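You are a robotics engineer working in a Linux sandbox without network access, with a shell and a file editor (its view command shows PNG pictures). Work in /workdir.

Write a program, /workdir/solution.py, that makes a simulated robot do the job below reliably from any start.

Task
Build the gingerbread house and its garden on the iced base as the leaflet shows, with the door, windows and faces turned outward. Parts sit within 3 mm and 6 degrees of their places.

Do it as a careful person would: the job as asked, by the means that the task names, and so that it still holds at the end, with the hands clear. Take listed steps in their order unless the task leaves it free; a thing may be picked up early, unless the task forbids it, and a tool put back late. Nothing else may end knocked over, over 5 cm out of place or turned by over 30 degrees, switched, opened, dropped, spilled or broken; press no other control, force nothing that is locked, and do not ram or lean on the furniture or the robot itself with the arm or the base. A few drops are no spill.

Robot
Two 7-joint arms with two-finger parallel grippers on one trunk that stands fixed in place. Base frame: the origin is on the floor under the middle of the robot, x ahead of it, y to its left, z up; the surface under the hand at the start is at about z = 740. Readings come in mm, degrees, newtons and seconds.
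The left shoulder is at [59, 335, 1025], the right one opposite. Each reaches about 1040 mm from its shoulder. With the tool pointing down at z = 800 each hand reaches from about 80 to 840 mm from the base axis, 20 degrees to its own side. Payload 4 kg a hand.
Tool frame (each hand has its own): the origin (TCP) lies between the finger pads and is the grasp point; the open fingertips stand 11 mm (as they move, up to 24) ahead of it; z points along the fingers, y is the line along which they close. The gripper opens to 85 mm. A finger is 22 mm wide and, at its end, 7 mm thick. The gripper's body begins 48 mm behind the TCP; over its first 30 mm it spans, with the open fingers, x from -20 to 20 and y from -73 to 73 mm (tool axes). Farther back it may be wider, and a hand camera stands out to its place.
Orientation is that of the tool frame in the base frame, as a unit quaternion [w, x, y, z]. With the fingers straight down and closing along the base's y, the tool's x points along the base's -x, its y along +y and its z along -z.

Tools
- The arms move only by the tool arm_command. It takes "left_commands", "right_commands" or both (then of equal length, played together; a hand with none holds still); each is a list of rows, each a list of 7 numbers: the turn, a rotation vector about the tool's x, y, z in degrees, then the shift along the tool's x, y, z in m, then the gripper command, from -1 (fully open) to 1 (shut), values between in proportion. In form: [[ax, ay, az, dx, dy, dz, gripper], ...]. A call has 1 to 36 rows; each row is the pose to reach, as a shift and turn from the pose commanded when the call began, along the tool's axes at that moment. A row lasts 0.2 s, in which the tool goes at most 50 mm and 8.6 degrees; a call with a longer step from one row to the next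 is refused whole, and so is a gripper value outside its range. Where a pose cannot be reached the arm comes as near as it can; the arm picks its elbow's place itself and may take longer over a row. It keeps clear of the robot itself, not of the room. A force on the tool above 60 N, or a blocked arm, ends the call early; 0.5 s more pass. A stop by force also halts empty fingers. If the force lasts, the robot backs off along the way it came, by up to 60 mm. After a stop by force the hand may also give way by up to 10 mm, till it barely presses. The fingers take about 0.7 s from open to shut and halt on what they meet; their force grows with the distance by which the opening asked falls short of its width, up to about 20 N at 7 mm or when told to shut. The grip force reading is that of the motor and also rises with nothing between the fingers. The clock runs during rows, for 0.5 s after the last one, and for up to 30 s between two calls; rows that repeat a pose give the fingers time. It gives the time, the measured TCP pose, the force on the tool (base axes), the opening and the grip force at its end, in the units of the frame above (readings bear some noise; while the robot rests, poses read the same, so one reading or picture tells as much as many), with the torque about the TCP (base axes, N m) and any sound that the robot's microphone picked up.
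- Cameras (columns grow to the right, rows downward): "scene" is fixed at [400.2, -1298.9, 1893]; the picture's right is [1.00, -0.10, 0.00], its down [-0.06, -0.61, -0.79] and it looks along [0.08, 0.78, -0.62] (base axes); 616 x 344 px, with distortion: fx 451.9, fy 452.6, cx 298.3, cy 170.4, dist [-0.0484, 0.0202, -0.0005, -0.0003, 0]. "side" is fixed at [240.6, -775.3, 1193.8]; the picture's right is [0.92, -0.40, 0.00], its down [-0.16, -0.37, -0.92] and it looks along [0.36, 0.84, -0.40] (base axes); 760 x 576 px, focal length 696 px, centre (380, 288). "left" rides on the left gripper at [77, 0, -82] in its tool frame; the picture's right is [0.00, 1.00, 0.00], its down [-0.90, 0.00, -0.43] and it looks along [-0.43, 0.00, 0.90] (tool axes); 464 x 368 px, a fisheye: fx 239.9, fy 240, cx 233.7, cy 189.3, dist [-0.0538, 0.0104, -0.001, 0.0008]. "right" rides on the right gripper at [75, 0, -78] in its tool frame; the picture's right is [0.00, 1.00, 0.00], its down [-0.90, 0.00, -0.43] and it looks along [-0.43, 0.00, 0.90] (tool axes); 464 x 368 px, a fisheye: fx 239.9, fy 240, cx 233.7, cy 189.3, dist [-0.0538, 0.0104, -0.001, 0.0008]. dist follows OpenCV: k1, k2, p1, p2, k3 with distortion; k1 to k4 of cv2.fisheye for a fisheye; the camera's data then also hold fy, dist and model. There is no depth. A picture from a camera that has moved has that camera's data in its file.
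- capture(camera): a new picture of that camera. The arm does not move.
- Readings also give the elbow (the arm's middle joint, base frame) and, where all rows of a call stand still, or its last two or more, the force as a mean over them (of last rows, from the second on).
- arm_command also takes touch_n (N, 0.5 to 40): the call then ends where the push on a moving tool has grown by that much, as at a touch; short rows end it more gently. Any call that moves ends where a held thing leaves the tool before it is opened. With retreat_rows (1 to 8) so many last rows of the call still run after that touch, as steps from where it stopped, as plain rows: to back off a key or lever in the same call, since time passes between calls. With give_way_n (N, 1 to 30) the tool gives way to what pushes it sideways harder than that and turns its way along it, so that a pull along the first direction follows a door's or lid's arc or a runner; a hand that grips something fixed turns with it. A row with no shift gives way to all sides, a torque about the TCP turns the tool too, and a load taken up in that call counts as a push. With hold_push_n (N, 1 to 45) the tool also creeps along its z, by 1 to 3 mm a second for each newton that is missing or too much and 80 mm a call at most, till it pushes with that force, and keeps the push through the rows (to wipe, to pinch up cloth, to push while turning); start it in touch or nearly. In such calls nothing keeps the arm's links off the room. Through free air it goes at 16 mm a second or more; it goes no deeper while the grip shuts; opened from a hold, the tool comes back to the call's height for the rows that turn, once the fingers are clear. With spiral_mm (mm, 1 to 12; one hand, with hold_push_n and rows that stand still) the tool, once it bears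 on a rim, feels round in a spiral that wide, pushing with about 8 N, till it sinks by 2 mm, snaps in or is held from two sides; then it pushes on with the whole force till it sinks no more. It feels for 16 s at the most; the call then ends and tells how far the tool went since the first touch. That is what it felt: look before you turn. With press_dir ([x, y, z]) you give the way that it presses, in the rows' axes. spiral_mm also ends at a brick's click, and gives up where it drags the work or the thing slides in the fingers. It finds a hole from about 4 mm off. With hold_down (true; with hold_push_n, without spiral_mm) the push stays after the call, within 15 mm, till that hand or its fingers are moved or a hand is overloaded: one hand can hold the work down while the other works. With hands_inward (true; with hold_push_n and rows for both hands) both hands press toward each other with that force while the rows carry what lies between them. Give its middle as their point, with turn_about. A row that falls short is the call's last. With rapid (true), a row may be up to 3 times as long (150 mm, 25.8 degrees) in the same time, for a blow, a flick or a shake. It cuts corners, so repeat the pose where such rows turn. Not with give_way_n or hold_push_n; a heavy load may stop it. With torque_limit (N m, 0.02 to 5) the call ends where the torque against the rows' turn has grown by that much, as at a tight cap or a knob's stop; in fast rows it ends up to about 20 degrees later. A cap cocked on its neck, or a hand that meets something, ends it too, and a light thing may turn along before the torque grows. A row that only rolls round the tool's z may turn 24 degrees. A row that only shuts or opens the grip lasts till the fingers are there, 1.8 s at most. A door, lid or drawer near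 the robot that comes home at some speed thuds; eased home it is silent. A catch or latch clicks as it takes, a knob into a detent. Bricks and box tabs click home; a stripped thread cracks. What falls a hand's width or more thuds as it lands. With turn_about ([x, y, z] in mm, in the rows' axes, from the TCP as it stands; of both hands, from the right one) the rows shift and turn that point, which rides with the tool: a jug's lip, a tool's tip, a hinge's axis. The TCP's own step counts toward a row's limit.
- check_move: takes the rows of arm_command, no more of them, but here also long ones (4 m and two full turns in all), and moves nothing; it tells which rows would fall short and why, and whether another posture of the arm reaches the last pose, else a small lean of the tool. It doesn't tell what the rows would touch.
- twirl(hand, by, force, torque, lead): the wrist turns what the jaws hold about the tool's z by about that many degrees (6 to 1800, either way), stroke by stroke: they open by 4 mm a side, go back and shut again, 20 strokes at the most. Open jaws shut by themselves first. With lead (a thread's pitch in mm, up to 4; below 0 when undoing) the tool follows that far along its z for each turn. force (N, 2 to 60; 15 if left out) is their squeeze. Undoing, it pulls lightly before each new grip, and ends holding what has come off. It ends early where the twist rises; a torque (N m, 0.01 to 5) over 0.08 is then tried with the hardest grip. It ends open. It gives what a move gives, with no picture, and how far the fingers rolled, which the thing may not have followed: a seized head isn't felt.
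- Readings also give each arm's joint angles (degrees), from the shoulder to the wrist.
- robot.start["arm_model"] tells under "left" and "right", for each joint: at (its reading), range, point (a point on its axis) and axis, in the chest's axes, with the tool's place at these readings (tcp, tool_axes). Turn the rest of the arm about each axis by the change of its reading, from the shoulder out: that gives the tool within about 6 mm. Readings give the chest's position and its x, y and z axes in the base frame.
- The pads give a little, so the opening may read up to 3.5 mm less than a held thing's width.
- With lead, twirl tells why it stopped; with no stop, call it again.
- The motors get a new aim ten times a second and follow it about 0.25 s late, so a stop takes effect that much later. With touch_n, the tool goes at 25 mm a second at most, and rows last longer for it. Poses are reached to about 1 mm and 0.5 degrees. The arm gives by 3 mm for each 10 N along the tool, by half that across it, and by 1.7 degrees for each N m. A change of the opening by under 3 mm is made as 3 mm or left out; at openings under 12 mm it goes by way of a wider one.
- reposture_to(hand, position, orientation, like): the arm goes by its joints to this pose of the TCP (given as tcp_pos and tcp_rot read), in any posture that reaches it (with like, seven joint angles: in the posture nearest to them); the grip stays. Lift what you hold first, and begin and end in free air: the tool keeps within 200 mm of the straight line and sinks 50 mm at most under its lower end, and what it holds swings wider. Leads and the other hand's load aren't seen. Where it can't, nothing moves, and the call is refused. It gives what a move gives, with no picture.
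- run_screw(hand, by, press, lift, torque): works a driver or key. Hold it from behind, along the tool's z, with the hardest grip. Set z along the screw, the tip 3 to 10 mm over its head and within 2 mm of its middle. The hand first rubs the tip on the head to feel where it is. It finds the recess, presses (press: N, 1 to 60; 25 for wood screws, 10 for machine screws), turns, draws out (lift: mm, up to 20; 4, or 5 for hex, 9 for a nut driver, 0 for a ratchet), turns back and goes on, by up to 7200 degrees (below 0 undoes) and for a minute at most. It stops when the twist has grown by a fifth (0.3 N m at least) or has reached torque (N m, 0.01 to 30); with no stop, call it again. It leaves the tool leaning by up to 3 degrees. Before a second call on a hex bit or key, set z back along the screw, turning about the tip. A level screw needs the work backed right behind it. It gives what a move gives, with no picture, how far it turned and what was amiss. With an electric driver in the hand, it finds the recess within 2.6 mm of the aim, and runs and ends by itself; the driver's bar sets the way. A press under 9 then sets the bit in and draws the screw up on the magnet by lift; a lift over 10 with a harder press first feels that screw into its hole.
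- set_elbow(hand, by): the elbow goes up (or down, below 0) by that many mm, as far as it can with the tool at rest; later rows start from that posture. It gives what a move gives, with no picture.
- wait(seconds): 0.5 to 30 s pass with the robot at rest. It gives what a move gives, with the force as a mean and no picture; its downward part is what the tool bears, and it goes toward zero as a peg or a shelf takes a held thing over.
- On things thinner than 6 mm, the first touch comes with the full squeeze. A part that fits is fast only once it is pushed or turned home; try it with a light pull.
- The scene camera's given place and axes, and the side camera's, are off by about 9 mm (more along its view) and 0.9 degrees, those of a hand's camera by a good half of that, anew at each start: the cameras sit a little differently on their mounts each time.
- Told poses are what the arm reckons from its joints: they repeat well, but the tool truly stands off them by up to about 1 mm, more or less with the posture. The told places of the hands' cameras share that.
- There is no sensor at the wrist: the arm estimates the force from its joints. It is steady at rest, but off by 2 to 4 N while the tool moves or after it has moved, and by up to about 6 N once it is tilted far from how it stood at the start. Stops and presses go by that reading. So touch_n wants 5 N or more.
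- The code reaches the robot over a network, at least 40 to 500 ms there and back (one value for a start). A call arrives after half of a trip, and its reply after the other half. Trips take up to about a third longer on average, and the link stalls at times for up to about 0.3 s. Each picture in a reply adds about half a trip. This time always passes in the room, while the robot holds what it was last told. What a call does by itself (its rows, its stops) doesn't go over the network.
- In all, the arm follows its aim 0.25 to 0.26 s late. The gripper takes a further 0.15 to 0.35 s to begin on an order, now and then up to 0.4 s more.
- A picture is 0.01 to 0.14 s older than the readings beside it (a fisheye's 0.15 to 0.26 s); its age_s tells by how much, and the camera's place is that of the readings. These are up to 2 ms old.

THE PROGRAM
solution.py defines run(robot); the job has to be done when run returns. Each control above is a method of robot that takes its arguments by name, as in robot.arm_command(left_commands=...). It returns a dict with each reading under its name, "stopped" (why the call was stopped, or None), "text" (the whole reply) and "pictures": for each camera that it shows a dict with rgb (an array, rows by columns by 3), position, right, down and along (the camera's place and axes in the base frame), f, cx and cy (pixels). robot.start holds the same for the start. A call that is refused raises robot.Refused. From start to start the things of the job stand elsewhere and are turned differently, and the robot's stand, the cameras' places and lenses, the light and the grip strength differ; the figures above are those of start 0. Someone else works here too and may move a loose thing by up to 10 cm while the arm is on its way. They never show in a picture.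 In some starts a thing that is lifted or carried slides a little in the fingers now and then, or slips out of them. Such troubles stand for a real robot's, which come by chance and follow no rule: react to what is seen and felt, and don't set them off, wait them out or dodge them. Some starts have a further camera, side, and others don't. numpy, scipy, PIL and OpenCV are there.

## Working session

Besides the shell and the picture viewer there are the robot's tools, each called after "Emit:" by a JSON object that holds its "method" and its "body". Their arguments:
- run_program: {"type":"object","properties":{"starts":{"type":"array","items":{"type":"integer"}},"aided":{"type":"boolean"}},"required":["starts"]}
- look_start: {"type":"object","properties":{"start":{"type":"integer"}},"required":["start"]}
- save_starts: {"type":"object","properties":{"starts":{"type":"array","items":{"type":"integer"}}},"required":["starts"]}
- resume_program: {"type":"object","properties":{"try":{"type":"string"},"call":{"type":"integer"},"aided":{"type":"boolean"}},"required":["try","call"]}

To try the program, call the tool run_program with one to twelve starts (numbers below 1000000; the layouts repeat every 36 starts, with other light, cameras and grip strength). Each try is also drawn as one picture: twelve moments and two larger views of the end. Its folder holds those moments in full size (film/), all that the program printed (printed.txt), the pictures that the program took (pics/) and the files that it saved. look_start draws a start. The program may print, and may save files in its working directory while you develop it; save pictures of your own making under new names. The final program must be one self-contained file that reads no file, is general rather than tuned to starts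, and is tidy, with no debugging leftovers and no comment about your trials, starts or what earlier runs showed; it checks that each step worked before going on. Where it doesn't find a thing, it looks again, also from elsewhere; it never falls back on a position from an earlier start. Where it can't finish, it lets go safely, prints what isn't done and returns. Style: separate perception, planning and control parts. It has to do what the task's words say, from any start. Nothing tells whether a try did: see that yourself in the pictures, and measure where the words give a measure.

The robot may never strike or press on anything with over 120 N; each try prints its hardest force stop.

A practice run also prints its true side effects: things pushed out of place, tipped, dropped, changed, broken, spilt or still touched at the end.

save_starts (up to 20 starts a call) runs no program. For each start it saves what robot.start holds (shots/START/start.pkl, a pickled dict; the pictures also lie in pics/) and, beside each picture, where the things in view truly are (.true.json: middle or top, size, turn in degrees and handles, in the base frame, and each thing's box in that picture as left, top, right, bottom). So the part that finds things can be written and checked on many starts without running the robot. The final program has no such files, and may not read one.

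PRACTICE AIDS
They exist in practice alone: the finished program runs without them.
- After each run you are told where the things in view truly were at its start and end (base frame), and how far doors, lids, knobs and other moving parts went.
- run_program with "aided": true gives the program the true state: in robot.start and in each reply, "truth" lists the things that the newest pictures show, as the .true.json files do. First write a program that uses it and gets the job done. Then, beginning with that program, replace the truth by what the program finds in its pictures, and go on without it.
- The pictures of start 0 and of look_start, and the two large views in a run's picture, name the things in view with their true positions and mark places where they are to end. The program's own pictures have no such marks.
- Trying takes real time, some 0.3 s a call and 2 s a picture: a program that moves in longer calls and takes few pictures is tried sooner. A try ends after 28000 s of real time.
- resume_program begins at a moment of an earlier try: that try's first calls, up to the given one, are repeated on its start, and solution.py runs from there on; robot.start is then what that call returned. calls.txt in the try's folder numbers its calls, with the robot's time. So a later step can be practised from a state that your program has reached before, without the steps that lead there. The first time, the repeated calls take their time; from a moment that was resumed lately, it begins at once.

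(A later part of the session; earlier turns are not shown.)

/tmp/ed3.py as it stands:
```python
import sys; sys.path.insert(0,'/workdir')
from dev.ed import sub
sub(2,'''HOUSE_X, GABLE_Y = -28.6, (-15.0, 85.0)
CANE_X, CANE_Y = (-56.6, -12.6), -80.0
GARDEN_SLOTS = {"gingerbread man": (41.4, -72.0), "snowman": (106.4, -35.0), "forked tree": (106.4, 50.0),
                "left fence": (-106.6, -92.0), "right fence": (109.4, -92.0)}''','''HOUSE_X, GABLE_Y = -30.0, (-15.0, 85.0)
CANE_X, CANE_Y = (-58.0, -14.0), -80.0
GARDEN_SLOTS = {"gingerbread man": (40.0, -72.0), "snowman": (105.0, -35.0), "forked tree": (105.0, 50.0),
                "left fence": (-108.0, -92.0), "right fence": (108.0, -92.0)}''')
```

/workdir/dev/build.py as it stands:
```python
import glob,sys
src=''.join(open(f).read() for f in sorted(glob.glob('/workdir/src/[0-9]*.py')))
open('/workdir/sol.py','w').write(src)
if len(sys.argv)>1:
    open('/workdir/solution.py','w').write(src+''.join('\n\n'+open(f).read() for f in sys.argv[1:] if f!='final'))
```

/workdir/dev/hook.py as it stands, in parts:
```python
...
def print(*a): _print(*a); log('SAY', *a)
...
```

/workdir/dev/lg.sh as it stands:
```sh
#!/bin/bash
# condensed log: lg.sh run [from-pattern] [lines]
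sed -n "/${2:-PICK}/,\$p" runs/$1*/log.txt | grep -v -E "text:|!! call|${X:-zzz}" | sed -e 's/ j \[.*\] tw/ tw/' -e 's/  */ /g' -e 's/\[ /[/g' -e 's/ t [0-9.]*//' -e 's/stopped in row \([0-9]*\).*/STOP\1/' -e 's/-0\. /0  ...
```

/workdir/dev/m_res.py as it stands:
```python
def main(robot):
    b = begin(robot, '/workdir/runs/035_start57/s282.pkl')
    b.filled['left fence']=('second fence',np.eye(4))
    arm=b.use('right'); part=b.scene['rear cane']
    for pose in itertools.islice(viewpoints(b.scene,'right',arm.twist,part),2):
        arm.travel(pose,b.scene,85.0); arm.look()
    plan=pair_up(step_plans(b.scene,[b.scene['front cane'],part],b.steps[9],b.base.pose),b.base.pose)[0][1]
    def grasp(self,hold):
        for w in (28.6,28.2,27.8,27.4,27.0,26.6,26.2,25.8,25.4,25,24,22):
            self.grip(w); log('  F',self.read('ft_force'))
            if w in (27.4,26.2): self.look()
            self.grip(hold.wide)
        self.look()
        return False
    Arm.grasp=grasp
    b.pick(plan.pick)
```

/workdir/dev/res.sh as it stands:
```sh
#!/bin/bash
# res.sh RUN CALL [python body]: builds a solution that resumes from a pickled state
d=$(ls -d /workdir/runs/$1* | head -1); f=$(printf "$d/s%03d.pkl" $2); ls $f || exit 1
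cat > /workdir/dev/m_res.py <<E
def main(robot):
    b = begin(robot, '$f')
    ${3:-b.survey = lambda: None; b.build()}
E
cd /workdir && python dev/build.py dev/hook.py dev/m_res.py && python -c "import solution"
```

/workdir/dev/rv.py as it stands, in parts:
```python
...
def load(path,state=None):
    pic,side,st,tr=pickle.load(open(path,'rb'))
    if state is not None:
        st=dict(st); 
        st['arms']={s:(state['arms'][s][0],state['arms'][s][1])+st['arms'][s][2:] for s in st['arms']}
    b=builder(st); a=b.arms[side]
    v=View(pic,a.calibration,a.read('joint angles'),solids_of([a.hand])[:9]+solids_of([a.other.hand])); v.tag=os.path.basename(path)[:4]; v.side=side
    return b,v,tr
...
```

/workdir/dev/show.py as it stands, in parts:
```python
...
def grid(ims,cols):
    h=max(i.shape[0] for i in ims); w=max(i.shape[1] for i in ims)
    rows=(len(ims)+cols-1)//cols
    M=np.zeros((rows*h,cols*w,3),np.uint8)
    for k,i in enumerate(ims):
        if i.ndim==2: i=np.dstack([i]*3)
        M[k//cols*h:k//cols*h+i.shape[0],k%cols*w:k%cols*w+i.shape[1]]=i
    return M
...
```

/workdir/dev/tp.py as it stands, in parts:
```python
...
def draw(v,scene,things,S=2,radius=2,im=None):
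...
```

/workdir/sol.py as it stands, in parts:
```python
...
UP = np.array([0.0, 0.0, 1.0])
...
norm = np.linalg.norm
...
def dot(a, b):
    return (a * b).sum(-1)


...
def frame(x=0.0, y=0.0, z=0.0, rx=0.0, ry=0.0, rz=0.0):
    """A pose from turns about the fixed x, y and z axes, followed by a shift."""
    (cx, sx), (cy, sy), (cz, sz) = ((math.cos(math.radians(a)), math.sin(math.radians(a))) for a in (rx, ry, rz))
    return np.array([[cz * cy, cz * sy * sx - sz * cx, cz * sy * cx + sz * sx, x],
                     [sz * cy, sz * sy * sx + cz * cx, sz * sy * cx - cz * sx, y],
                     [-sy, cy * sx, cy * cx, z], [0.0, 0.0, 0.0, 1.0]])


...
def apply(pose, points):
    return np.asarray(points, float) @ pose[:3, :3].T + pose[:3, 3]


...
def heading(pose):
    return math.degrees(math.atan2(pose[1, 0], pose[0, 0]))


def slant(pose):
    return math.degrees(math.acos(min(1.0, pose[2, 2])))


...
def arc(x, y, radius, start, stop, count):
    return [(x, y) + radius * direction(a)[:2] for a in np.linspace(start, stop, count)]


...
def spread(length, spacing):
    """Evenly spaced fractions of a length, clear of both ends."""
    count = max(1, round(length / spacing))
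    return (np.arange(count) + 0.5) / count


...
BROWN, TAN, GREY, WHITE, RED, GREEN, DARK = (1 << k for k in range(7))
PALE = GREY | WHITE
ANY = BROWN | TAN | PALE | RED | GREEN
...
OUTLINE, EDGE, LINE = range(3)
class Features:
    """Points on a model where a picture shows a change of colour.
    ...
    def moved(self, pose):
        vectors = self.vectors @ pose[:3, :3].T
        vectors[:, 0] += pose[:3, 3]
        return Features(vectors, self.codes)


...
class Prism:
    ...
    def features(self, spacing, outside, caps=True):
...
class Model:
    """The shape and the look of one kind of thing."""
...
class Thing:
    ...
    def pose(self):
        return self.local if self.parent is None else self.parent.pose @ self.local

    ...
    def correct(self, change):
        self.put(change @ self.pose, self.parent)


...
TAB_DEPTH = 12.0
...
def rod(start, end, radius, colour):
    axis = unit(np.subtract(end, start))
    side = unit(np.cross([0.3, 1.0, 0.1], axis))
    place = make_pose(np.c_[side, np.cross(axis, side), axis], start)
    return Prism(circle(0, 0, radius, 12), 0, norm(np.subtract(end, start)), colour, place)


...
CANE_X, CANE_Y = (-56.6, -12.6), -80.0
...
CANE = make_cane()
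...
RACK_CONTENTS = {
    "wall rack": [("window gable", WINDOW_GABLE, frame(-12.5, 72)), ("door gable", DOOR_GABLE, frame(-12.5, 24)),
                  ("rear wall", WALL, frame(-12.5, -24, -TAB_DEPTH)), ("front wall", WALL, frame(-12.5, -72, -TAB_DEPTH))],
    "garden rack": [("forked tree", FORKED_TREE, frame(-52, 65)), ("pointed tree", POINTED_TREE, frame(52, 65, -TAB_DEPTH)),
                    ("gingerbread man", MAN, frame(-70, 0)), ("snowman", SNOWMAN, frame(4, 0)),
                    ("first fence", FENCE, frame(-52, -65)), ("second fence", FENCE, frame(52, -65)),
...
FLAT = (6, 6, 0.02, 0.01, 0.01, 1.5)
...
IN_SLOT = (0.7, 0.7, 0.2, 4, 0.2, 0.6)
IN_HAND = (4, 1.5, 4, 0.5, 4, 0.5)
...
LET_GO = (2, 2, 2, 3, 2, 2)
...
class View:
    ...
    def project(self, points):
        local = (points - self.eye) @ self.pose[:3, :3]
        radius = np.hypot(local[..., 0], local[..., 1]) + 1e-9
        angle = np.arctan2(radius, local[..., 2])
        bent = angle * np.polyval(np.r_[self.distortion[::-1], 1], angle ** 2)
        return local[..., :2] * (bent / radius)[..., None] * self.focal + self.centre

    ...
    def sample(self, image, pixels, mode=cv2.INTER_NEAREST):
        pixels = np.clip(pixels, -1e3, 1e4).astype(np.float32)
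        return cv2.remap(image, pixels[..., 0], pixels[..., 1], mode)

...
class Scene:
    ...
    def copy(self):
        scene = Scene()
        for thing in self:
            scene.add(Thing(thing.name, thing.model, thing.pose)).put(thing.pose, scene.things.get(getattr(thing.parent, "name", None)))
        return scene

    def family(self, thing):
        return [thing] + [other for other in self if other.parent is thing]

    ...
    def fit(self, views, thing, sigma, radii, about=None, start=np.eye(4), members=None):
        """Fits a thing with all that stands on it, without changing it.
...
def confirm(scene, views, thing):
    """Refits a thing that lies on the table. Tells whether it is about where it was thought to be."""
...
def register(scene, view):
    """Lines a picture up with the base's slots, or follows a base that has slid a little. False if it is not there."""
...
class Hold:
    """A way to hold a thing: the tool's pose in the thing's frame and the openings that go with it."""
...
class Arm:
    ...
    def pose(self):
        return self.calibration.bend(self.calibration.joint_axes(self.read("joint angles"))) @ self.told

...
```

View /workdir/v/a.png

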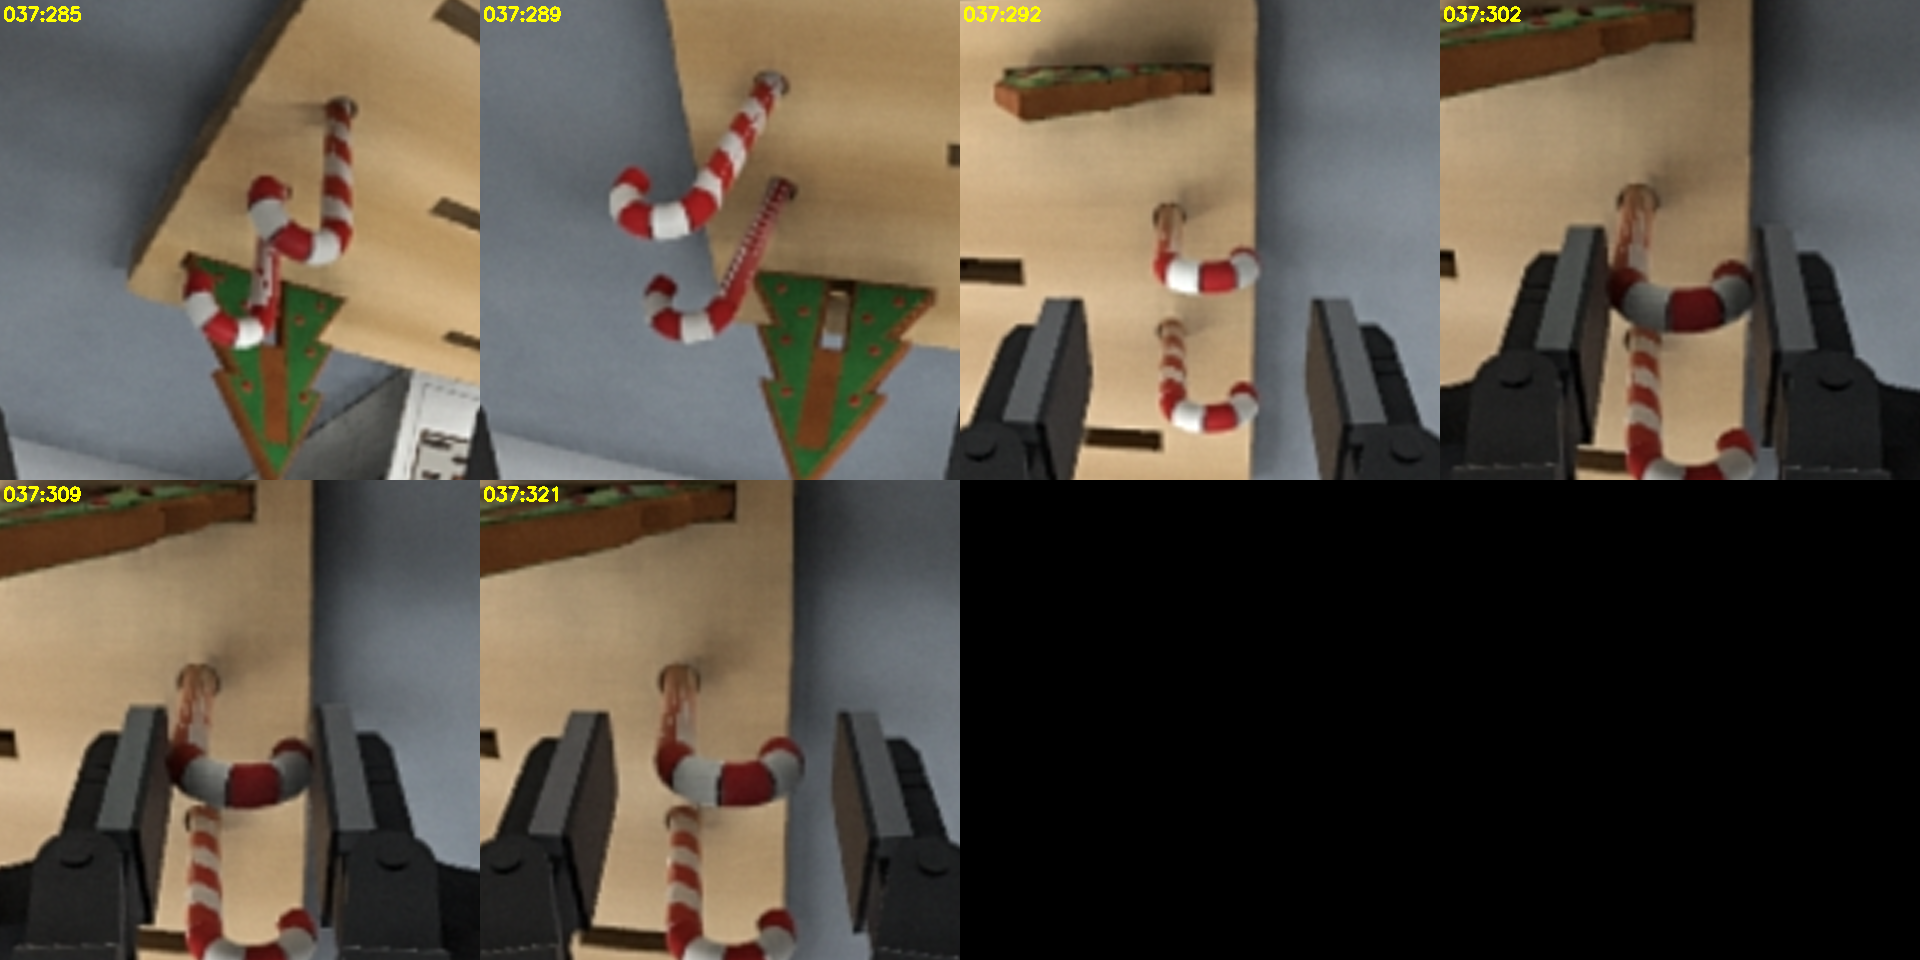

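```bash
cd /workdir && cat dev/rv.py && cat > dev/t30.py <<'E'
from dev.rv import *
from scipy.optimize import minimize
import sol as S
D=glob.glob('runs/037*')[0]
L=[load('%s/v%03d.pkl'%(D,k)) for k in (285,289,292)]
for b,v,tr in L:
    r=b.scene['garden rack']; f=b.scene.fit([v],r,FLAT,(10,5,3,2),members=[m for m in b.scene.family(r) if m.model is not CANE]); r.correct(f.change); print(f.step,f.hits,f.count)
def segs(p):
    R,H,A,ry,x0,y0=p[:6]
    pts=[(0,-12)]+[tuple(q) for q in arc(R,H,R,180,180-A,6)]
    return np.array([(a,0,c) for a,c in pts])
def render(p,b,v,name,k):
    y=20 if name=='rear cane' else -20
    P=b.scene['garden rack'].pose@frame(p[4],y+p[5],-6)@frame(rz=p[6+2*k],ry=p[3],rx=p[7+2*k])@frame(z=6)
    pts=apply(P,segs(p)); c=v.project(pts); lo=c.min(0)-12; hi=c.max(0)+12
    return pts,lo,hi
cache={}
def cost(p,show=False):
    tot=0; ims=[]
    for i,(b,v,tr) in enumerate(L):
        allp=[render(p,b,v,n,k) for k,n in enumerate(('rear cane','front cane'))]
        if i not in cache:
            lo=np.minimum(allp[0][1],allp[1][1]).astype(int); hi=np.maximum(allp[0][2],allp[1][2]).astype(int)
            gx,gy=np.meshgrid(np.arange(lo[0],hi[0],.5),np.arange(lo[1],hi[1],.5)); px=np.stack([gx,gy],-1)
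            rgb=v.sample(v.rgb,px,cv2.INTER_LINEAR); red=(rgb[...,0]-rgb[...,1]-np.abs(rgb[...,1]-rgb[...,2])*2)/(rgb[...,0]+10)
            cache[i]=(v.rays(px),np.clip((red-0.15)*4,-1,1),rgb)
        rays,ev,rgb=cache[i]; cov=np.zeros(ev.shape); depth=np.full(ev.shape,1e9); isred=np.zeros(ev.shape); out=np.zeros(ev.shape)
        for pts,_,_ in allp:
            for s,(a,c) in enumerate(zip(pts,pts[1:])):
                d=c-a; w=a-v.eye; dp=d-rays*(rays@d)[...,None]; wp=w-rays*(rays@w)[...,None]
                t=np.clip(-dot(dp,wp)/dot(dp,dp),0,1); dist=norm(wp+dp*t[...,None],axis=-1); z=dot(rays,w+d*t[...,None])-np.sqrt(np.maximum(p[10]**2-dist**2,0))
                al=np.clip((p[10]-dist)/0.5+.5,0,1); near=(al>0)&(z<depth); depth[near]=z[near]; isred[near]=(al*(0 if s==0 else 1 if s%2 else -0.0))[near]; out=np.maximum(out,al)
        tot-=(isred*ev).sum()
        if show:
            im=up(rgb.astype(np.uint8),3)
            for m,col in ((out,(0,255,255)),(isred,(0,255,0))):
                cs,_=cv2.findContours(np.uint8(cv2.resize(m,None,fx=3,fy=3)>.5),cv2.RETR_LIST,1); cv2.drawContours(im,cs,-1,col,1)
            ims.append(cv2.copyMakeBorder(im,0,800-im.shape[0],0,560-im.shape[1],0) if im.shape[0]<800 and im.shape[1]<560 else cv2.resize(im,(560,800)))
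    if show: sv('a',grid(ims,3))
    return tot
p0=np.array([10,50,200,4,72.4,0,0,0,0,0,4.0]); sc=np.array([1,2,15,2,1,1,3,2,3,2,.3])
r=minimize(lambda q:cost(p0+q*sc),np.zeros(11),method='Powell',options=dict(maxfev=1500,xtol=.02)); p=p0+r.x*sc; print(p.round(2),r.fun); cost(p,True)
E
python -m dev.t30
```

```text
"""replay helpers: load views pickled by the hook"""
from dev.tp import *
import glob, os
class _R:
    def __init__(s,start): s.start=start
def builder(st):
    b=Builder(_R(st['readings']))
    for n,(l,p) in st['things'].items():
        if n in b.scene.things:
            b.scene[n].local=l; b.scene[n].parent=b.arms.get(p) or b.scene.things.get(p)
    for s,(v,c,aim,asked,load) in st['arms'].items():
        a=b.arms[s]; a.calibration.values=v; a.calibration.table_colour=c; a.aim=aim; a.asked=asked; a.load=b.scene.things.get(load)
    b.filled=dict(st['filled'])
    return b
def load(path,state=None):
    pic,side,st,tr=pickle.load(open(path,'rb'))
    if state is not None:
        st=dict(st); 
        st['arms']={s:(state['arms'][s][0],state['arms'][s][1])+st['arms'][s][2:] for s in st['arms']}
    b=builder(st); a=b.arms[side]
    v=View(pic,a.calibration,a.read('joint angles'),solids_of([a.hand])[:9]+solids_of([a.other.hand])); v.tag=os.path.basename(path)[:4]; v.side=side
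    return b,v,tr
def endviews(run):
    st=pickle.load(open(run+'/end.pkl','rb')); b=builder(st); vs=[]
    for p in sorted(glob.glob(run+'/v*.pkl')):
        pic,side,s,tr=pickle.load(open(p,'rb')); a=b.arms[side]; a.readings.update(s['readings'])
        v=View(pic,a.calibration,a.read('joint angles'),solids_of([a.hand])[:9]+solids_of([a.other.hand])); v.tag=os.path.basename(p)[:4]; v.side=side; vs.append(v)
    return b,vs
[ 0.61  2.47 -0.   -0.   -0.    0.42] 101 175
[ 0.09  0.28 -0.   -0.    0.   -0.02] 170 189
[ 0.4  -0.16 -0.    0.   -0.    0.1 ] 123 145
[ 10.79  48.46 197.33   5.11  72.48  -0.53   1.56   0.05   0.19   0.08   3.4 ] -3075.5961884317658
```

View /workdir/v/a.png

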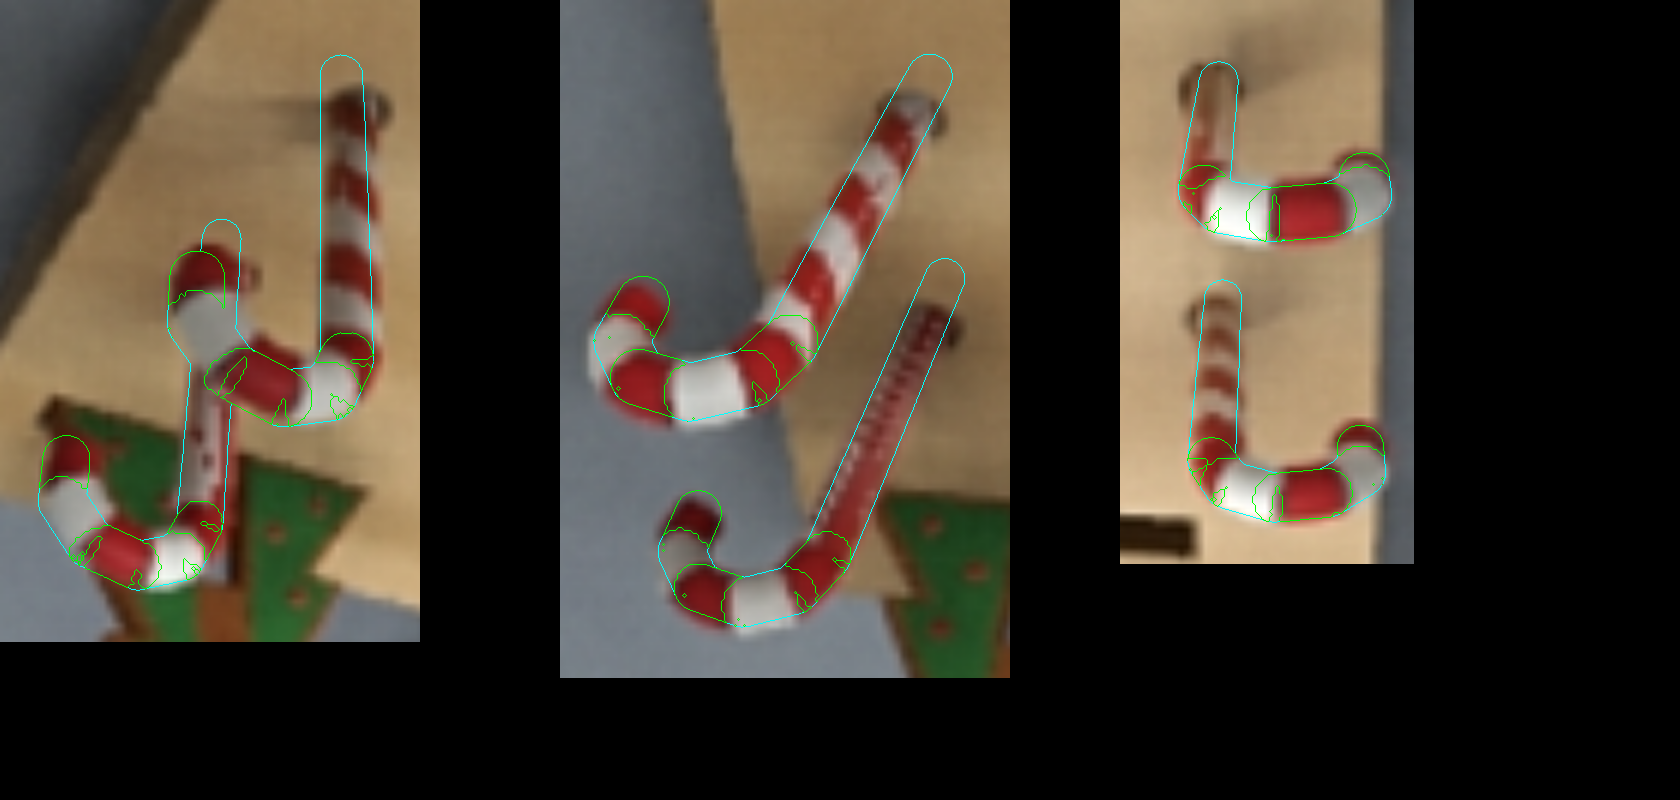

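```bash
cd /workdir && python /tmp/ed3.py && python - <<'E'
from dev.ed import sub
sub(2,'''    path = [(0, -TAB_DEPTH)] + arc(11, 50, 11, 180, 0, 5) + [(22, 44.5)]
    rods = [rod((a[0], 0, a[1]), (b[0], 0, b[1]), 4.0, RED) for a, b in zip(path, path[1:])]
    return Model(rods, sum((r.features(2.0, ANY & ~RED, False) for r in rods), Features()))''',
'''    path = [(x, 0, z) for x, z in [(0, -TAB_DEPTH)] + arc(11, 49, 11, 180, -20, 6)]
    rods = [rod(a, b, 3.8, colour) for a, b, colour in zip(path, path[1:], [ANY] + [RED, PALE] * 3)]
    beside = {ANY: WHITE | TAN, RED: ANY & ~RED, PALE: BROWN | TAN}
    return Model(rods, sum((r.features(1.5, beside[r.colour], r is rods[0]) for r in rods), Features()))''')
sub(2,'''frame(72.4, -20, ry=4)), ("rear cane", CANE, frame(72.4, 20, ry=4))''','''frame(72.5, -20, ry=4.5)), ("rear cane", CANE, frame(72.5, 20, ry=4.5))''')
sub(4,'''Hold(frame(11, shift, 57 - abs(tilt) / 9, rx=tilt) @ frame(rz=turn), 12, 30, 29.3, 6,''','''Hold(frame(10.7, shift, 53 - abs(tilt) / 9, rx=tilt) @ frame(rz=turn), 12, 29, 24.5, 6,''')
sub(4,'''release=frame(z=2.5, ry=-2.5))''','''release=frame(z=1.0))''')
E
cat >> dev/hook.py <<'E'
def old_slots(b):
    b.base.local = b.base.local @ frame(1.4)
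    for t in b.scene:
        if t.parent is b.base: t.local = frame(-1.4) @ t.local
    b.filled = {k: (n, frame(-1.4) @ g) for k, (n, g) in b.filled.items()}
    for rack, contents in RACK_CONTENTS.items():
        for n, m, p in contents:
            if m is CANE and b.scene[n].parent is b.scene[rack]: b.scene[n].local = p
E
dev/res.sh 035_start57 282 "old_slots(b); b.filled['left fence']=('second fence',np.eye(4))
    b.survey = lambda: None; b.build()"
```

```text
/workdir/runs/035_start57/s282.pkl
```

Emit:
{"method": "resume_program", "body": {"try": "runs/035_start57", "call": 282, "aided": true}}

```text
start 57: the program ran to its end; ended at 712 s after 46 calls; force stops 0; side effects: none; picture: runs/038_start57/film.png
truly, at the start (base frame, mm): iced gingerbread base middle [499.0, -2.0, 748.0], turned 6.0 degrees; gingerbread wall middle [646.0, 343.0, 783.0], turned -92.0 degrees; gingerbread wall middle [694.0, 341.0, 783.0], turned -92.0 degrees; gingerbread door gable middle [742.0, 339.0, 813.0], turned -92.0 degrees; gingerbread window gable middle [790.0, 337.0, 813.0], turned -92.0 degrees; gingerbread fence middle [669.0, -232.0, 770.0], turned -87.0 degrees; gingerbread fence middle [674.0, -336.0, 770.0], turned -87.0 degrees; gingerbread man middle [733.0, -211.0, 787.0], turned -87.0 degrees; snowman cookie middle [737.0, -286.0, 781.0], turned -87.0 degrees; forked tree cookie middle [799.0, -226.0, 790.0], turned -87.0 degrees; pointed tree cookie middle [804.0, -330.0, 794.0], turned -87.0 degrees; gingerbread roof middle [481.0, 213.0, 753.0], turned 74.0 degrees; candy cane middle [720.0, -367.0, 784.0], turned -87.0 degrees; gingerbread roof middle [486.0, -284.0, 753.0], turned -103.0 degrees; candy cane middle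 [760.0, -365.0, 784.0], turned -87.0 degrees; peppermint stick middle [744.0, 95.0, 745.0], turned 180.0 degrees
truly, at the end (base frame, mm): iced gingerbread base middle [499.0, -2.0, 748.0], turned 6.0 degrees; gingerbread wall middle [416.0, 25.0, 793.0], turned -84.0 degrees; gingerbread wall middle [516.0, 35.0, 793.0], turned 96.0 degrees; gingerbread door gable middle [471.0, -20.0, 811.0], turned 6.0 degrees; gingerbread window gable middle [461.0, 79.0, 811.0], turned -174.0 degrees; gingerbread fence middle [616.0, -83.0, 768.0], turned 6.0 degrees; gingerbread fence middle [405.0, -105.0, 777.0], turned 6.0 degrees; gingerbread man middle [546.0, -70.0, 785.0], turned 6.0 degrees; snowman cookie middle [607.0, -26.0, 779.0], turned 6.0 degrees; forked tree cookie middle [599.0, 59.0, 788.0], turned 6.0 degrees; pointed tree cookie middle [598.0, 59.0, 804.0], turned 96.0 degrees; gingerbread roof middle [417.0, 25.0, 854.0], turned -174.0 degrees; candy cane middle [438.0, -89.0, 782.0], turned -175.0 degrees; gingerbread roof middle [515.0, 34.0, 854.0], turned 6.0 degrees; candy cane middle [760.0, -366.0, 783.0], turned -87.0 degrees; peppermint stick middle [466.0, 30.0, 884.0], turned -174.0 degrees
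the front cane does not sit in its place
out of reach
```

```bash
cd /workdir && X=zzz W=170 dev/lg.sh 038 . 90
```

```text
PICK front cane right call 282 cost 0.6 lean 0 hold [10.7 -6. 64.6 0 0 -90 ] cpu 1
 move 283 left [280 540 1090.] err [-0.35 0.85 0 0.03 -0.24 -0.2 ] F [0.1, -0.5, 1.9] w 85.1 0.2 tw 44 
 move 284 right [714.41 -376.66 876.39] err [0.08 -0.54 -0.05 -0.08 0 -0.02] F [-1.7, 0.0, 0.7] w 41.2 0.1 tw -1 
 look v285 right
 fit garden rack 1 [0.22 0.19 0 0 0 0.07] 119/161
 fit front cane 1 [1.5 -0.35 -0.03 -0.07 0.08 0.12] 80/112
 move 286 right [714.55 -377.38 861.27] err [-0.66 -0.14 -0.8 -0.17 -0.05 -0.17] F [0.4, -1.6, 2.4] w 41.2 0.1 tw -2 
 move 287 right [714.37 -374.19 821.4 ] err [-0.12 -0.38 -0.45 -0.17 -0.05 -0.16] F [2.7, 0.2, 1.2] w 41.2 0.1 tw -1 
 grip 288 right 24.5 27.7 6.3
 move 289 right [714.4 -375.1 837.14] err [-0.07 -0.3 -0.42 -0.11 -0.03 -0.12] F [-0.2, 0.6, 0.5] w 27.7 6.4 tw -1 
PUT left cane call 289
 move 290 right [439.7 -84.13 844.35] err [-0.72 0.2 -0.1 0.03 -0.14 0.21] F [1.3, -0.5, 1.8] w 27.7 6.0 tw 138 
 look v291 right
 fit base 1 [0.06 -0.05 0 0 0 0 ] 53/65
 fit front cane 1 [1.66 0.35 -1.37 0 1.26 -0.01] 20/112
 measured False front cane true ndy cane [-1.97 1.61 4.65] dyaw 0.6 tilt 2
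 move 292 right [439.7 -84.13 837.35] err [0.15 -0.43 0.1 0.04 -0.3 0.29] F [1.7, -0.5, 2.3] w 27.7 5.6 tw 138 
 move 293 right [439.71 -84.43 822.38] err [-0.45 -0.29 -0.48 0.1 -0.12 0.12] F [-0.2, -1.3, 2.4] w 27.2 5.8 tw 139 
 look v294 right
 fit base 1 [-0.02 -0.01 0 0 0 0 ] 52/67
 fit front cane 1 [1.06 1. -0.13 -0.01 0.23 0.05] 10/79
 measured False front cane true ndy cane [-0.44 1. 4.25] dyaw -0.4 tilt 1
 grip 295 right 35 34.7 0.0
 move 296 right [439.87 -84.15 872.96] err [-0.12 -0.03 -0.19 -0.01 -0.01 0.07] F [1.2, -1.7, -0.1] w 34.7 0.1 tw 136 
 move 297 right [439.98 -141.81 875.39] err [0.05 -0.59 -0.51 -0.08 0.2 -0.24] F [0.1, 0.8, 1.1] w 85.1 0.2 tw 90 
 look v298 right
 fit base 1 [0.04 -0.12 0 0 0 0.01] 64/84
 fit front cane 1 [-2.18 1.15 1.04 -0.57 5.96 -0.78] 32/113
 measured False front cane true ndy cane [0.22 0.61 3.73] dyaw -0.6 tilt 5
 move 299 right [484.71 -115.98 875.39] err [-0.87 -0.83 0.13 0.18 0.2 -0.31] F [0.6, -3.2, 1.8] w 85.1 0.1 tw 90 
 look v300 right
 fit base 1 [-0.01 -0.02 0 0 0 0 ] 69/96
 fit front cane 1 [1.16 -0.28 0.01 -1.84 2.54 -1.91] 38/95
 measured False front cane true ndy cane [0.22 0.61 3.73] dyaw -0.6 tilt 5
 move 302 right [379. -54.95 910.71] err [-0.08 -1.2 0.24 0.15 -0.19 0.05] F [0.1, -1.3, -0.6] w 85.1 0.0 tw 0 
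 look v303 right
 fit base 1 [0 0.02 0 0 0 0 ] 7/8
 fit front cane 1 [1.88 0.25 -1.3 -1.36 1.99 -0.51] 24/61
 measured False front cane true ndy cane [0.22 0.61 3.73] dyaw -0.6 tilt 5
SAY the front cane does not sit in its place
 DONE left cane est err [0 0 0 0 0 -0.] true ndy cane [0.22 0.61 3.73] dyaw -0.6 tilt 5
SAY out of reach
PICK pointed tree right call 303 cost 2.1 lean 6 hold [-18. 0 72.38 0 0 180 ] cpu 4
 move 305 right [790.15 -315.46 872.68] err [-0.82 -1.45 -1.35 0.21 -0.03 0.01] F [-1.5, 1.3, 2.7] w 43.1 0.0 tw 94 
 look v306 right
 fit garden rack 1 [-0.63 -0.15 0 0 0 0.03] 126/149
 fit pointed tree 1 [0.53 0.88 -0.02 0.79 0.01 0.33] 35/49
 move 307 right [792.36 -315.32 857.75] err [-0.54 0.36 -0.46 0.13 -0.07 0.21] F [1.2, -0.1, 1.0] w 43.1 0.0 tw 94 
 move 308 right [796.54 -315.14 817.97] err [-0.01 0.19 0.17 0.13 -0.09 -0.1 ] F [1.0, -0.7, 1.9] w 43.1 0.0 tw 94 
 grip 309 right 23 23.2 0.0
 grip 310 right 6.4 7.3 0.6
 grip 311 right 23 23.2 0.1
 grip 312 right 6.33 7.3 1.7
 grip 313 right 23 22.7 0.0
 grip 314 right 6.260000000000001 7.3 1.5
 grip 315 right 23 22.7 0.0
 grip 316 right 6.19 7.3 2.5
 move 317 right [794.76 -315.4 832.69] err [-0.16 -0.47 0.27 0.09 -0.06 -0.08] F [2.2, 0.2, -0.1] w 7.3 2.7 tw 94 
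PUT pointed tree call 317
 move 319 right [602.36 39.49 914.2 ] err [0.16 -0.33 -0.44 0.28 -0.09 0.07] F [1.9, -0.4, 1.4] w 7.3 1.9 tw -54 
 look v320 right
 fit base 1 [-0.01 0.02 0 0 0 0 ] 10/11
 fit forked tree 1 [-0.5 -1.22 0.05 -1.12 0 -0.1 ] 42/58
 slid [-1. 0 0.] true e cookie [0.85 -0.19 0.6 ] dyaw 0.2 tilt 1
 move 321 right [601.36 40.11 907.21] err [-0.3 0.03 -0.04 0.05 0.07 -0.05] F [2.3, 0.1, 1.8] w 7.3 2.7 tw -54 
 move 322 right [601.44 40.03 828.18] err [-0.06 0.66 -0.06 0.03 0.05 -0.02] F [0.9, -1.6, 1.9] w 6.7 2.7 tw -53 
 look v323 right
 fit base 1 [0 0.04 0 0 0 0 ] 5/6
 slid [0 0 0.] true e cookie [1.48 0.9 -0.06] dyaw 0.3 tilt 1
 grip 324 right 15 14.8 0.1
 move 325 right [602.14 39.97 878.35] err [0.25 0.03 -0.2 0 0 -0.01] F [-2.1, -0.2, 2.5] w 14.8 0.1 tw -54 
 move 326 right [548.77 56.26 901.12] err [-0.38 0.58 -0.48 0.13 -0.06 -0.04] F [-0.6, -0.3, 3.1] w 85.1 0.0 tw -90 
 look v327 right
 fit base 1 [0 0.01 0 0 0 0 ] 5/6
 fit pointed tree 1 [1.24 -0.15 -0.96 -1.34 -0.07 0.64] 60/73
 measured True pointed tree true e cookie [-0.17 -0.49 0.96] dyaw -0.3 tilt 0
 DONE pointed tree est err [1.24 -0.15 -0.96 -1.34 -0.07 0.64] true e cookie [1.01 0.5 0.01] dyaw 0.4 tilt 0
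 move 328 right [280 -540 1090.] err [0.3 0.62 -1.07 -0.23 0.04 0.2 ] F [0.7, 0.4, 2.0] w 85.1 0.2 tw -90 
END sim 712.0 pics 10 cpu 7
```

```bash
cd /workdir && python -c "
import sol; print(sol.CANE.bounds, sol.CANE.middle)"; F=1 python -m dev.crop front_cane 60 038:285 038:291 038:294 038:298 && cp v/a.png v/b.png && python -m dev.crop front_cane 60 038:285 038:291 038:294 038:298 && python - <<'E'
import cv2,numpy as np
a=cv2.imread('/workdir/v/a.png');b=cv2.imread('/workdir/v/b.png');cv2.imwrite('/workdir/v/a.png',np.vstack([a,b]))
E
```

```text
[[  3.46607881  -1.09192197 -12.        ]
 [ 18.54391639   1.09192197  56.54858233]] [11.0049976   0.         22.27429116]
```

View /workdir/v/a.png

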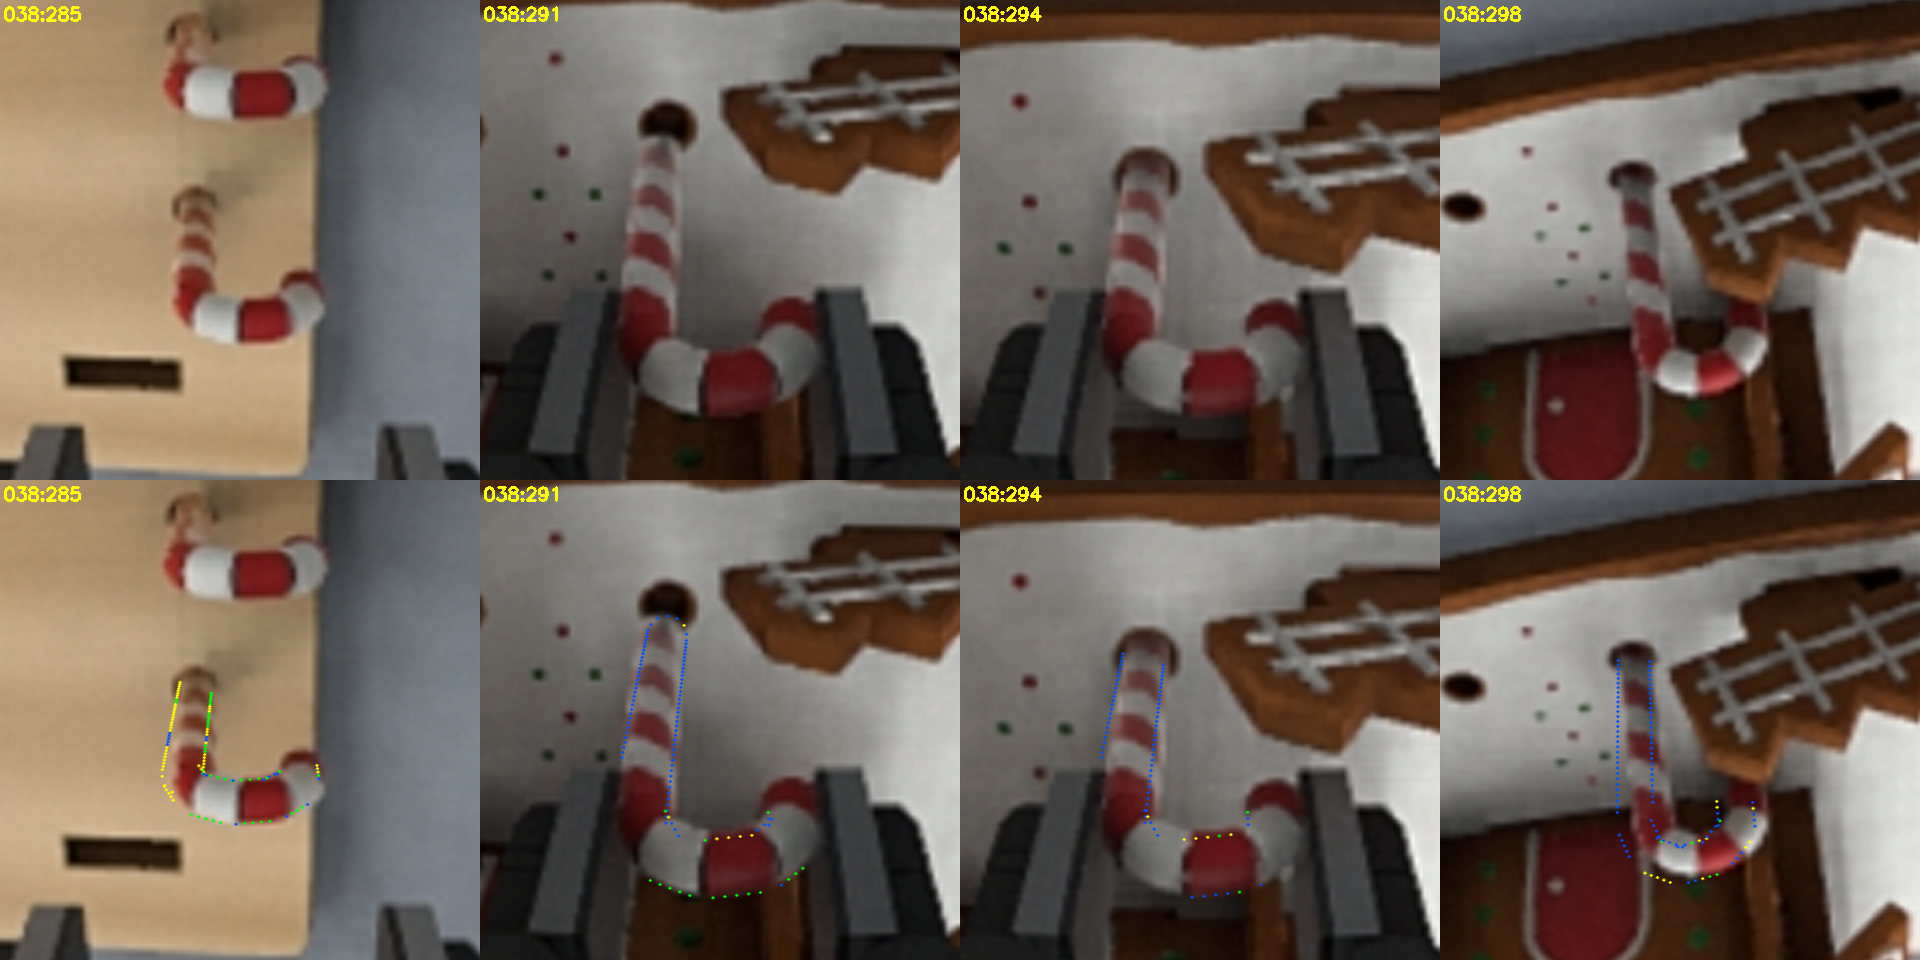

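```bash
cd /workdir && python - <<'E'
from dev.ed import sub
sub(1,'''        flat = [c + s * f for c, s in zip(self.corners, self.sides) for f in np.r_[0, spread(norm(s), 10)]]
        flat = [p for k, p in enumerate(flat) if k == 0 or norm(p - flat[k - 1]) > 1]
''','''        flat = [c + s * f for c, s in zip(self.corners, self.sides) for f in np.arange(0, 1, 1 / math.ceil(norm(s) / 8))]
''')
sub(2,'''    rods = [rod(a, b, 3.8, colour) for a, b, colour in zip(path, path[1:], [ANY] + [RED, PALE] * 3)]
    beside = {ANY: WHITE | TAN, RED: ANY & ~RED, PALE: BROWN | TAN}
    return Model(rods, sum((r.features(1.5, beside[r.colour], r is rods[0]) for r in rods), Features()))''',
'''    rods = [rod(a, b, 3.8, colour) for a, b, colour in zip(path, path[1:], [RED] + [RED, PALE] * 3)]
    features = rods[0].features(5.0, PALE | TAN, False)
    for k, piece in enumerate(rods[1:]):
        features += piece.features(1.5, BROWN | TAN if k % 2 else ~RED, False)
    for k, angle in enumerate(range(140, 0, -40)):
        joint = frame(11, 0, 49, ry=-angle) @ frame(11)
        features += Features([(3.9 * d, np.cross(UP, d), UP * (-1) ** (k + 1), d, d) for d in map(direction, range(0, 360, 20))],
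                             [(EDGE, RED, PALE | DARK)] * 18).moved(joint)
    return Model(rods, features)''')
sub(4,'''Hold(frame(10.7, shift, 53 - abs(tilt) / 9, rx=tilt)''','''Hold(frame(10.7, shift, 56 - abs(tilt) / 9, rx=tilt)''')
sub(4,'''for x in CANE_X[::-1]''','''x''') if False else None
sub(4,'''[frame(x, CANE_Y, rz=turn)], release=frame(z=1.0))''','''[frame(x, CANE_Y, rz=turn)], release=frame(z=2.5, ry=-2))''')
E
python dev/build.py; cat > dev/t31.py <<'E'
from dev.rv import *
D=glob.glob('runs/038*')[0]; ims=[]
print(CANE.bounds)
for k,sig in ((285,IN_SLOT),(291,IN_HAND),(294,IN_HAND),(298,LET_GO),(300,LET_GO),(303,LET_GO)):
    b,v,tr=load('%s/v%03d.pkl'%(D,k)); t=b.scene['front cane']; a=b.arms['right']
    if k==285: confirm(b.scene,[v],t.parent)
    else: register(b.scene,v)
    f=b.scene.fit([v],t,sig,(10,6,3,2),a.pose@frame(z=12) if sig is IN_HAND else None); t.correct(f.change)
    T=min((x for x in tr if 'cane' in x['name']),key=lambda x:norm(x['centre']-t.pose[:3,3]))
    print(k,f.step.round(2),f.hits,f.count,(t.pose[:3,:3].T@(T['centre']-apply(t.pose,CANE.middle))).round(1),T['tilt'],round(slant(t.pose),1),T['yaw'],round(heading(t.pose),1))
    S=4;H=60; im=up(v.rgb.astype(np.uint8),S); c=(v.project(apply(t.pose,t.model.middle))*S).astype(int); draw(v,b.scene,[t],S,im=im)
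    ims.append(cv2.copyMakeBorder(im,*[H*S]*4,cv2.BORDER_CONSTANT)[c[1]:c[1]+2*H*S,c[0]+60:c[0]+2*H*S-60].copy())
sv('a',grid(ims,3))
E
python -m dev.t31
```

```text
[[ -3.7   -3.79 -12.  ]
 [ 25.03   3.79  63.53]]
285 [ 1.22  0.04 -0.03  0.37  0.11  0.04] 53 90 [-2.6 -0.3  0.1] 7 4.6 -87.0 -87.8
291 [ 0.74  0.36 -0.28  0.09  0.11 -0.01] 47 79 [-0.3 -1.1  0.9] 2 0.1 -174.0 -174.6
294 [-0.4   0.62  1.65  0.07  1.61 -0.  ] 44 65 [ 0.9 -1.3  2.3] 1 1.4 -175.0 -174.6
298 [ 0.37  0.06 -1.4   1.23  3.5  -0.16] 69 95 [ 0.1 -0.8  2.4] 5 3.7 -175.0 -174.5
300 [ 1.02 -0.39 -1.36 -0.05  3.87 -2.17] 51 72 [-0.7 -0.6  2.3] 5 3.9 -175.0 -176.5
303 [ 0.75  0.27 -1.9  -2.4   3.28 -0.9 ] 51 77 [-0.1 -2.6  2.7] 5 4.1 -175.0 -175.4
```

View /workdir/v/a.png

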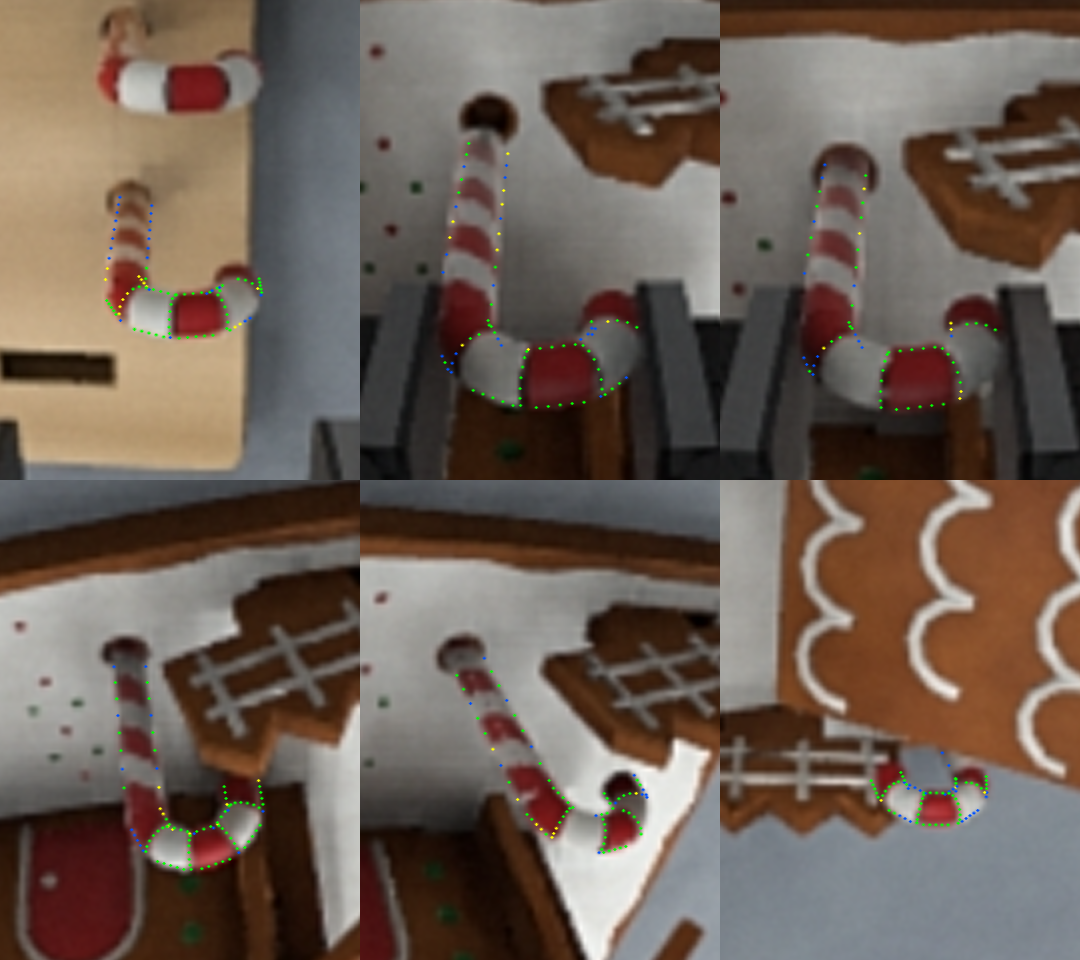

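```bash
cd /workdir && python - <<'E'
import pickle,glob
for run in ('035_start57','035_start55','037','038'):
    d=glob.glob('runs/%s*'%run)[0]; last=None
    for p in sorted(glob.glob(d+'/v*.pkl')):
        pic,side,st,tr=pickle.load(open(p,'rb'))
        c=[(x['centre'],x['yaw'],x['tilt']) for x in tr if 'cane' in x['name']]
        if c and c!=last: print(run,p[-8:-4],round(st['readings']['time_s']),c)
        last=c or last
E
```

```text
035_start57 v003 4 [([720.0, -367.0, 784.0], -87.0, 4), ([760.0, -365.0, 784.0], -87.0, 4)]
035_start57 v149 342 [([720.0, -367.0, 784.0], -87.0, 5), ([760.0, -365.0, 784.0], -87.0, 4)]
035_start57 v166 376 [([720.0, -367.0, 784.0], -87.0, 5), ([760.0, -365.0, 784.0], -87.0, 5)]
035_start57 v241 528 [([720.0, -367.0, 783.0], -87.0, 6), ([760.0, -365.0, 784.0], -87.0, 6)]
035_start57 v260 565 [([720.0, -368.0, 783.0], -87.0, 7), ([760.0, -366.0, 783.0], -87.0, 6)]
035_start55 v003 3 [([711.0, -372.0, 784.0], -93.0, 4), ([751.0, -374.0, 784.0], -93.0, 4)]
037 v285 614 [([720.0, -368.0, 783.0], -87.0, 7), ([760.0, -366.0, 783.0], -87.0, 6)]
037 v302 651 [([720.0, -368.0, 783.0], -87.0, 7), ([761.0, -365.0, 784.0], -88.0, 6)]
037 v309 662 [([720.0, -368.0, 783.0], -87.0, 7), ([761.0, -365.0, 784.0], -89.0, 6)]
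037 v321 681 [([720.0, -368.0, 783.0], -87.0, 7), ([761.0, -366.0, 783.0], -90.0, 7)]
038 v285 616 [([720.0, -368.0, 783.0], -87.0, 7), ([760.0, -366.0, 783.0], -87.0, 6)]
038 v291 629 [([440.0, -89.0, 806.0], -174.0, 2), ([760.0, -366.0, 783.0], -87.0, 7)]
038 v294 634 [([439.0, -89.0, 784.0], -175.0, 1), ([760.0, -366.0, 783.0], -87.0, 7)]
038 v298 641 [([438.0, -89.0, 782.0], -175.0, 5), ([760.0, -366.0, 783.0], -87.0, 7)]
```

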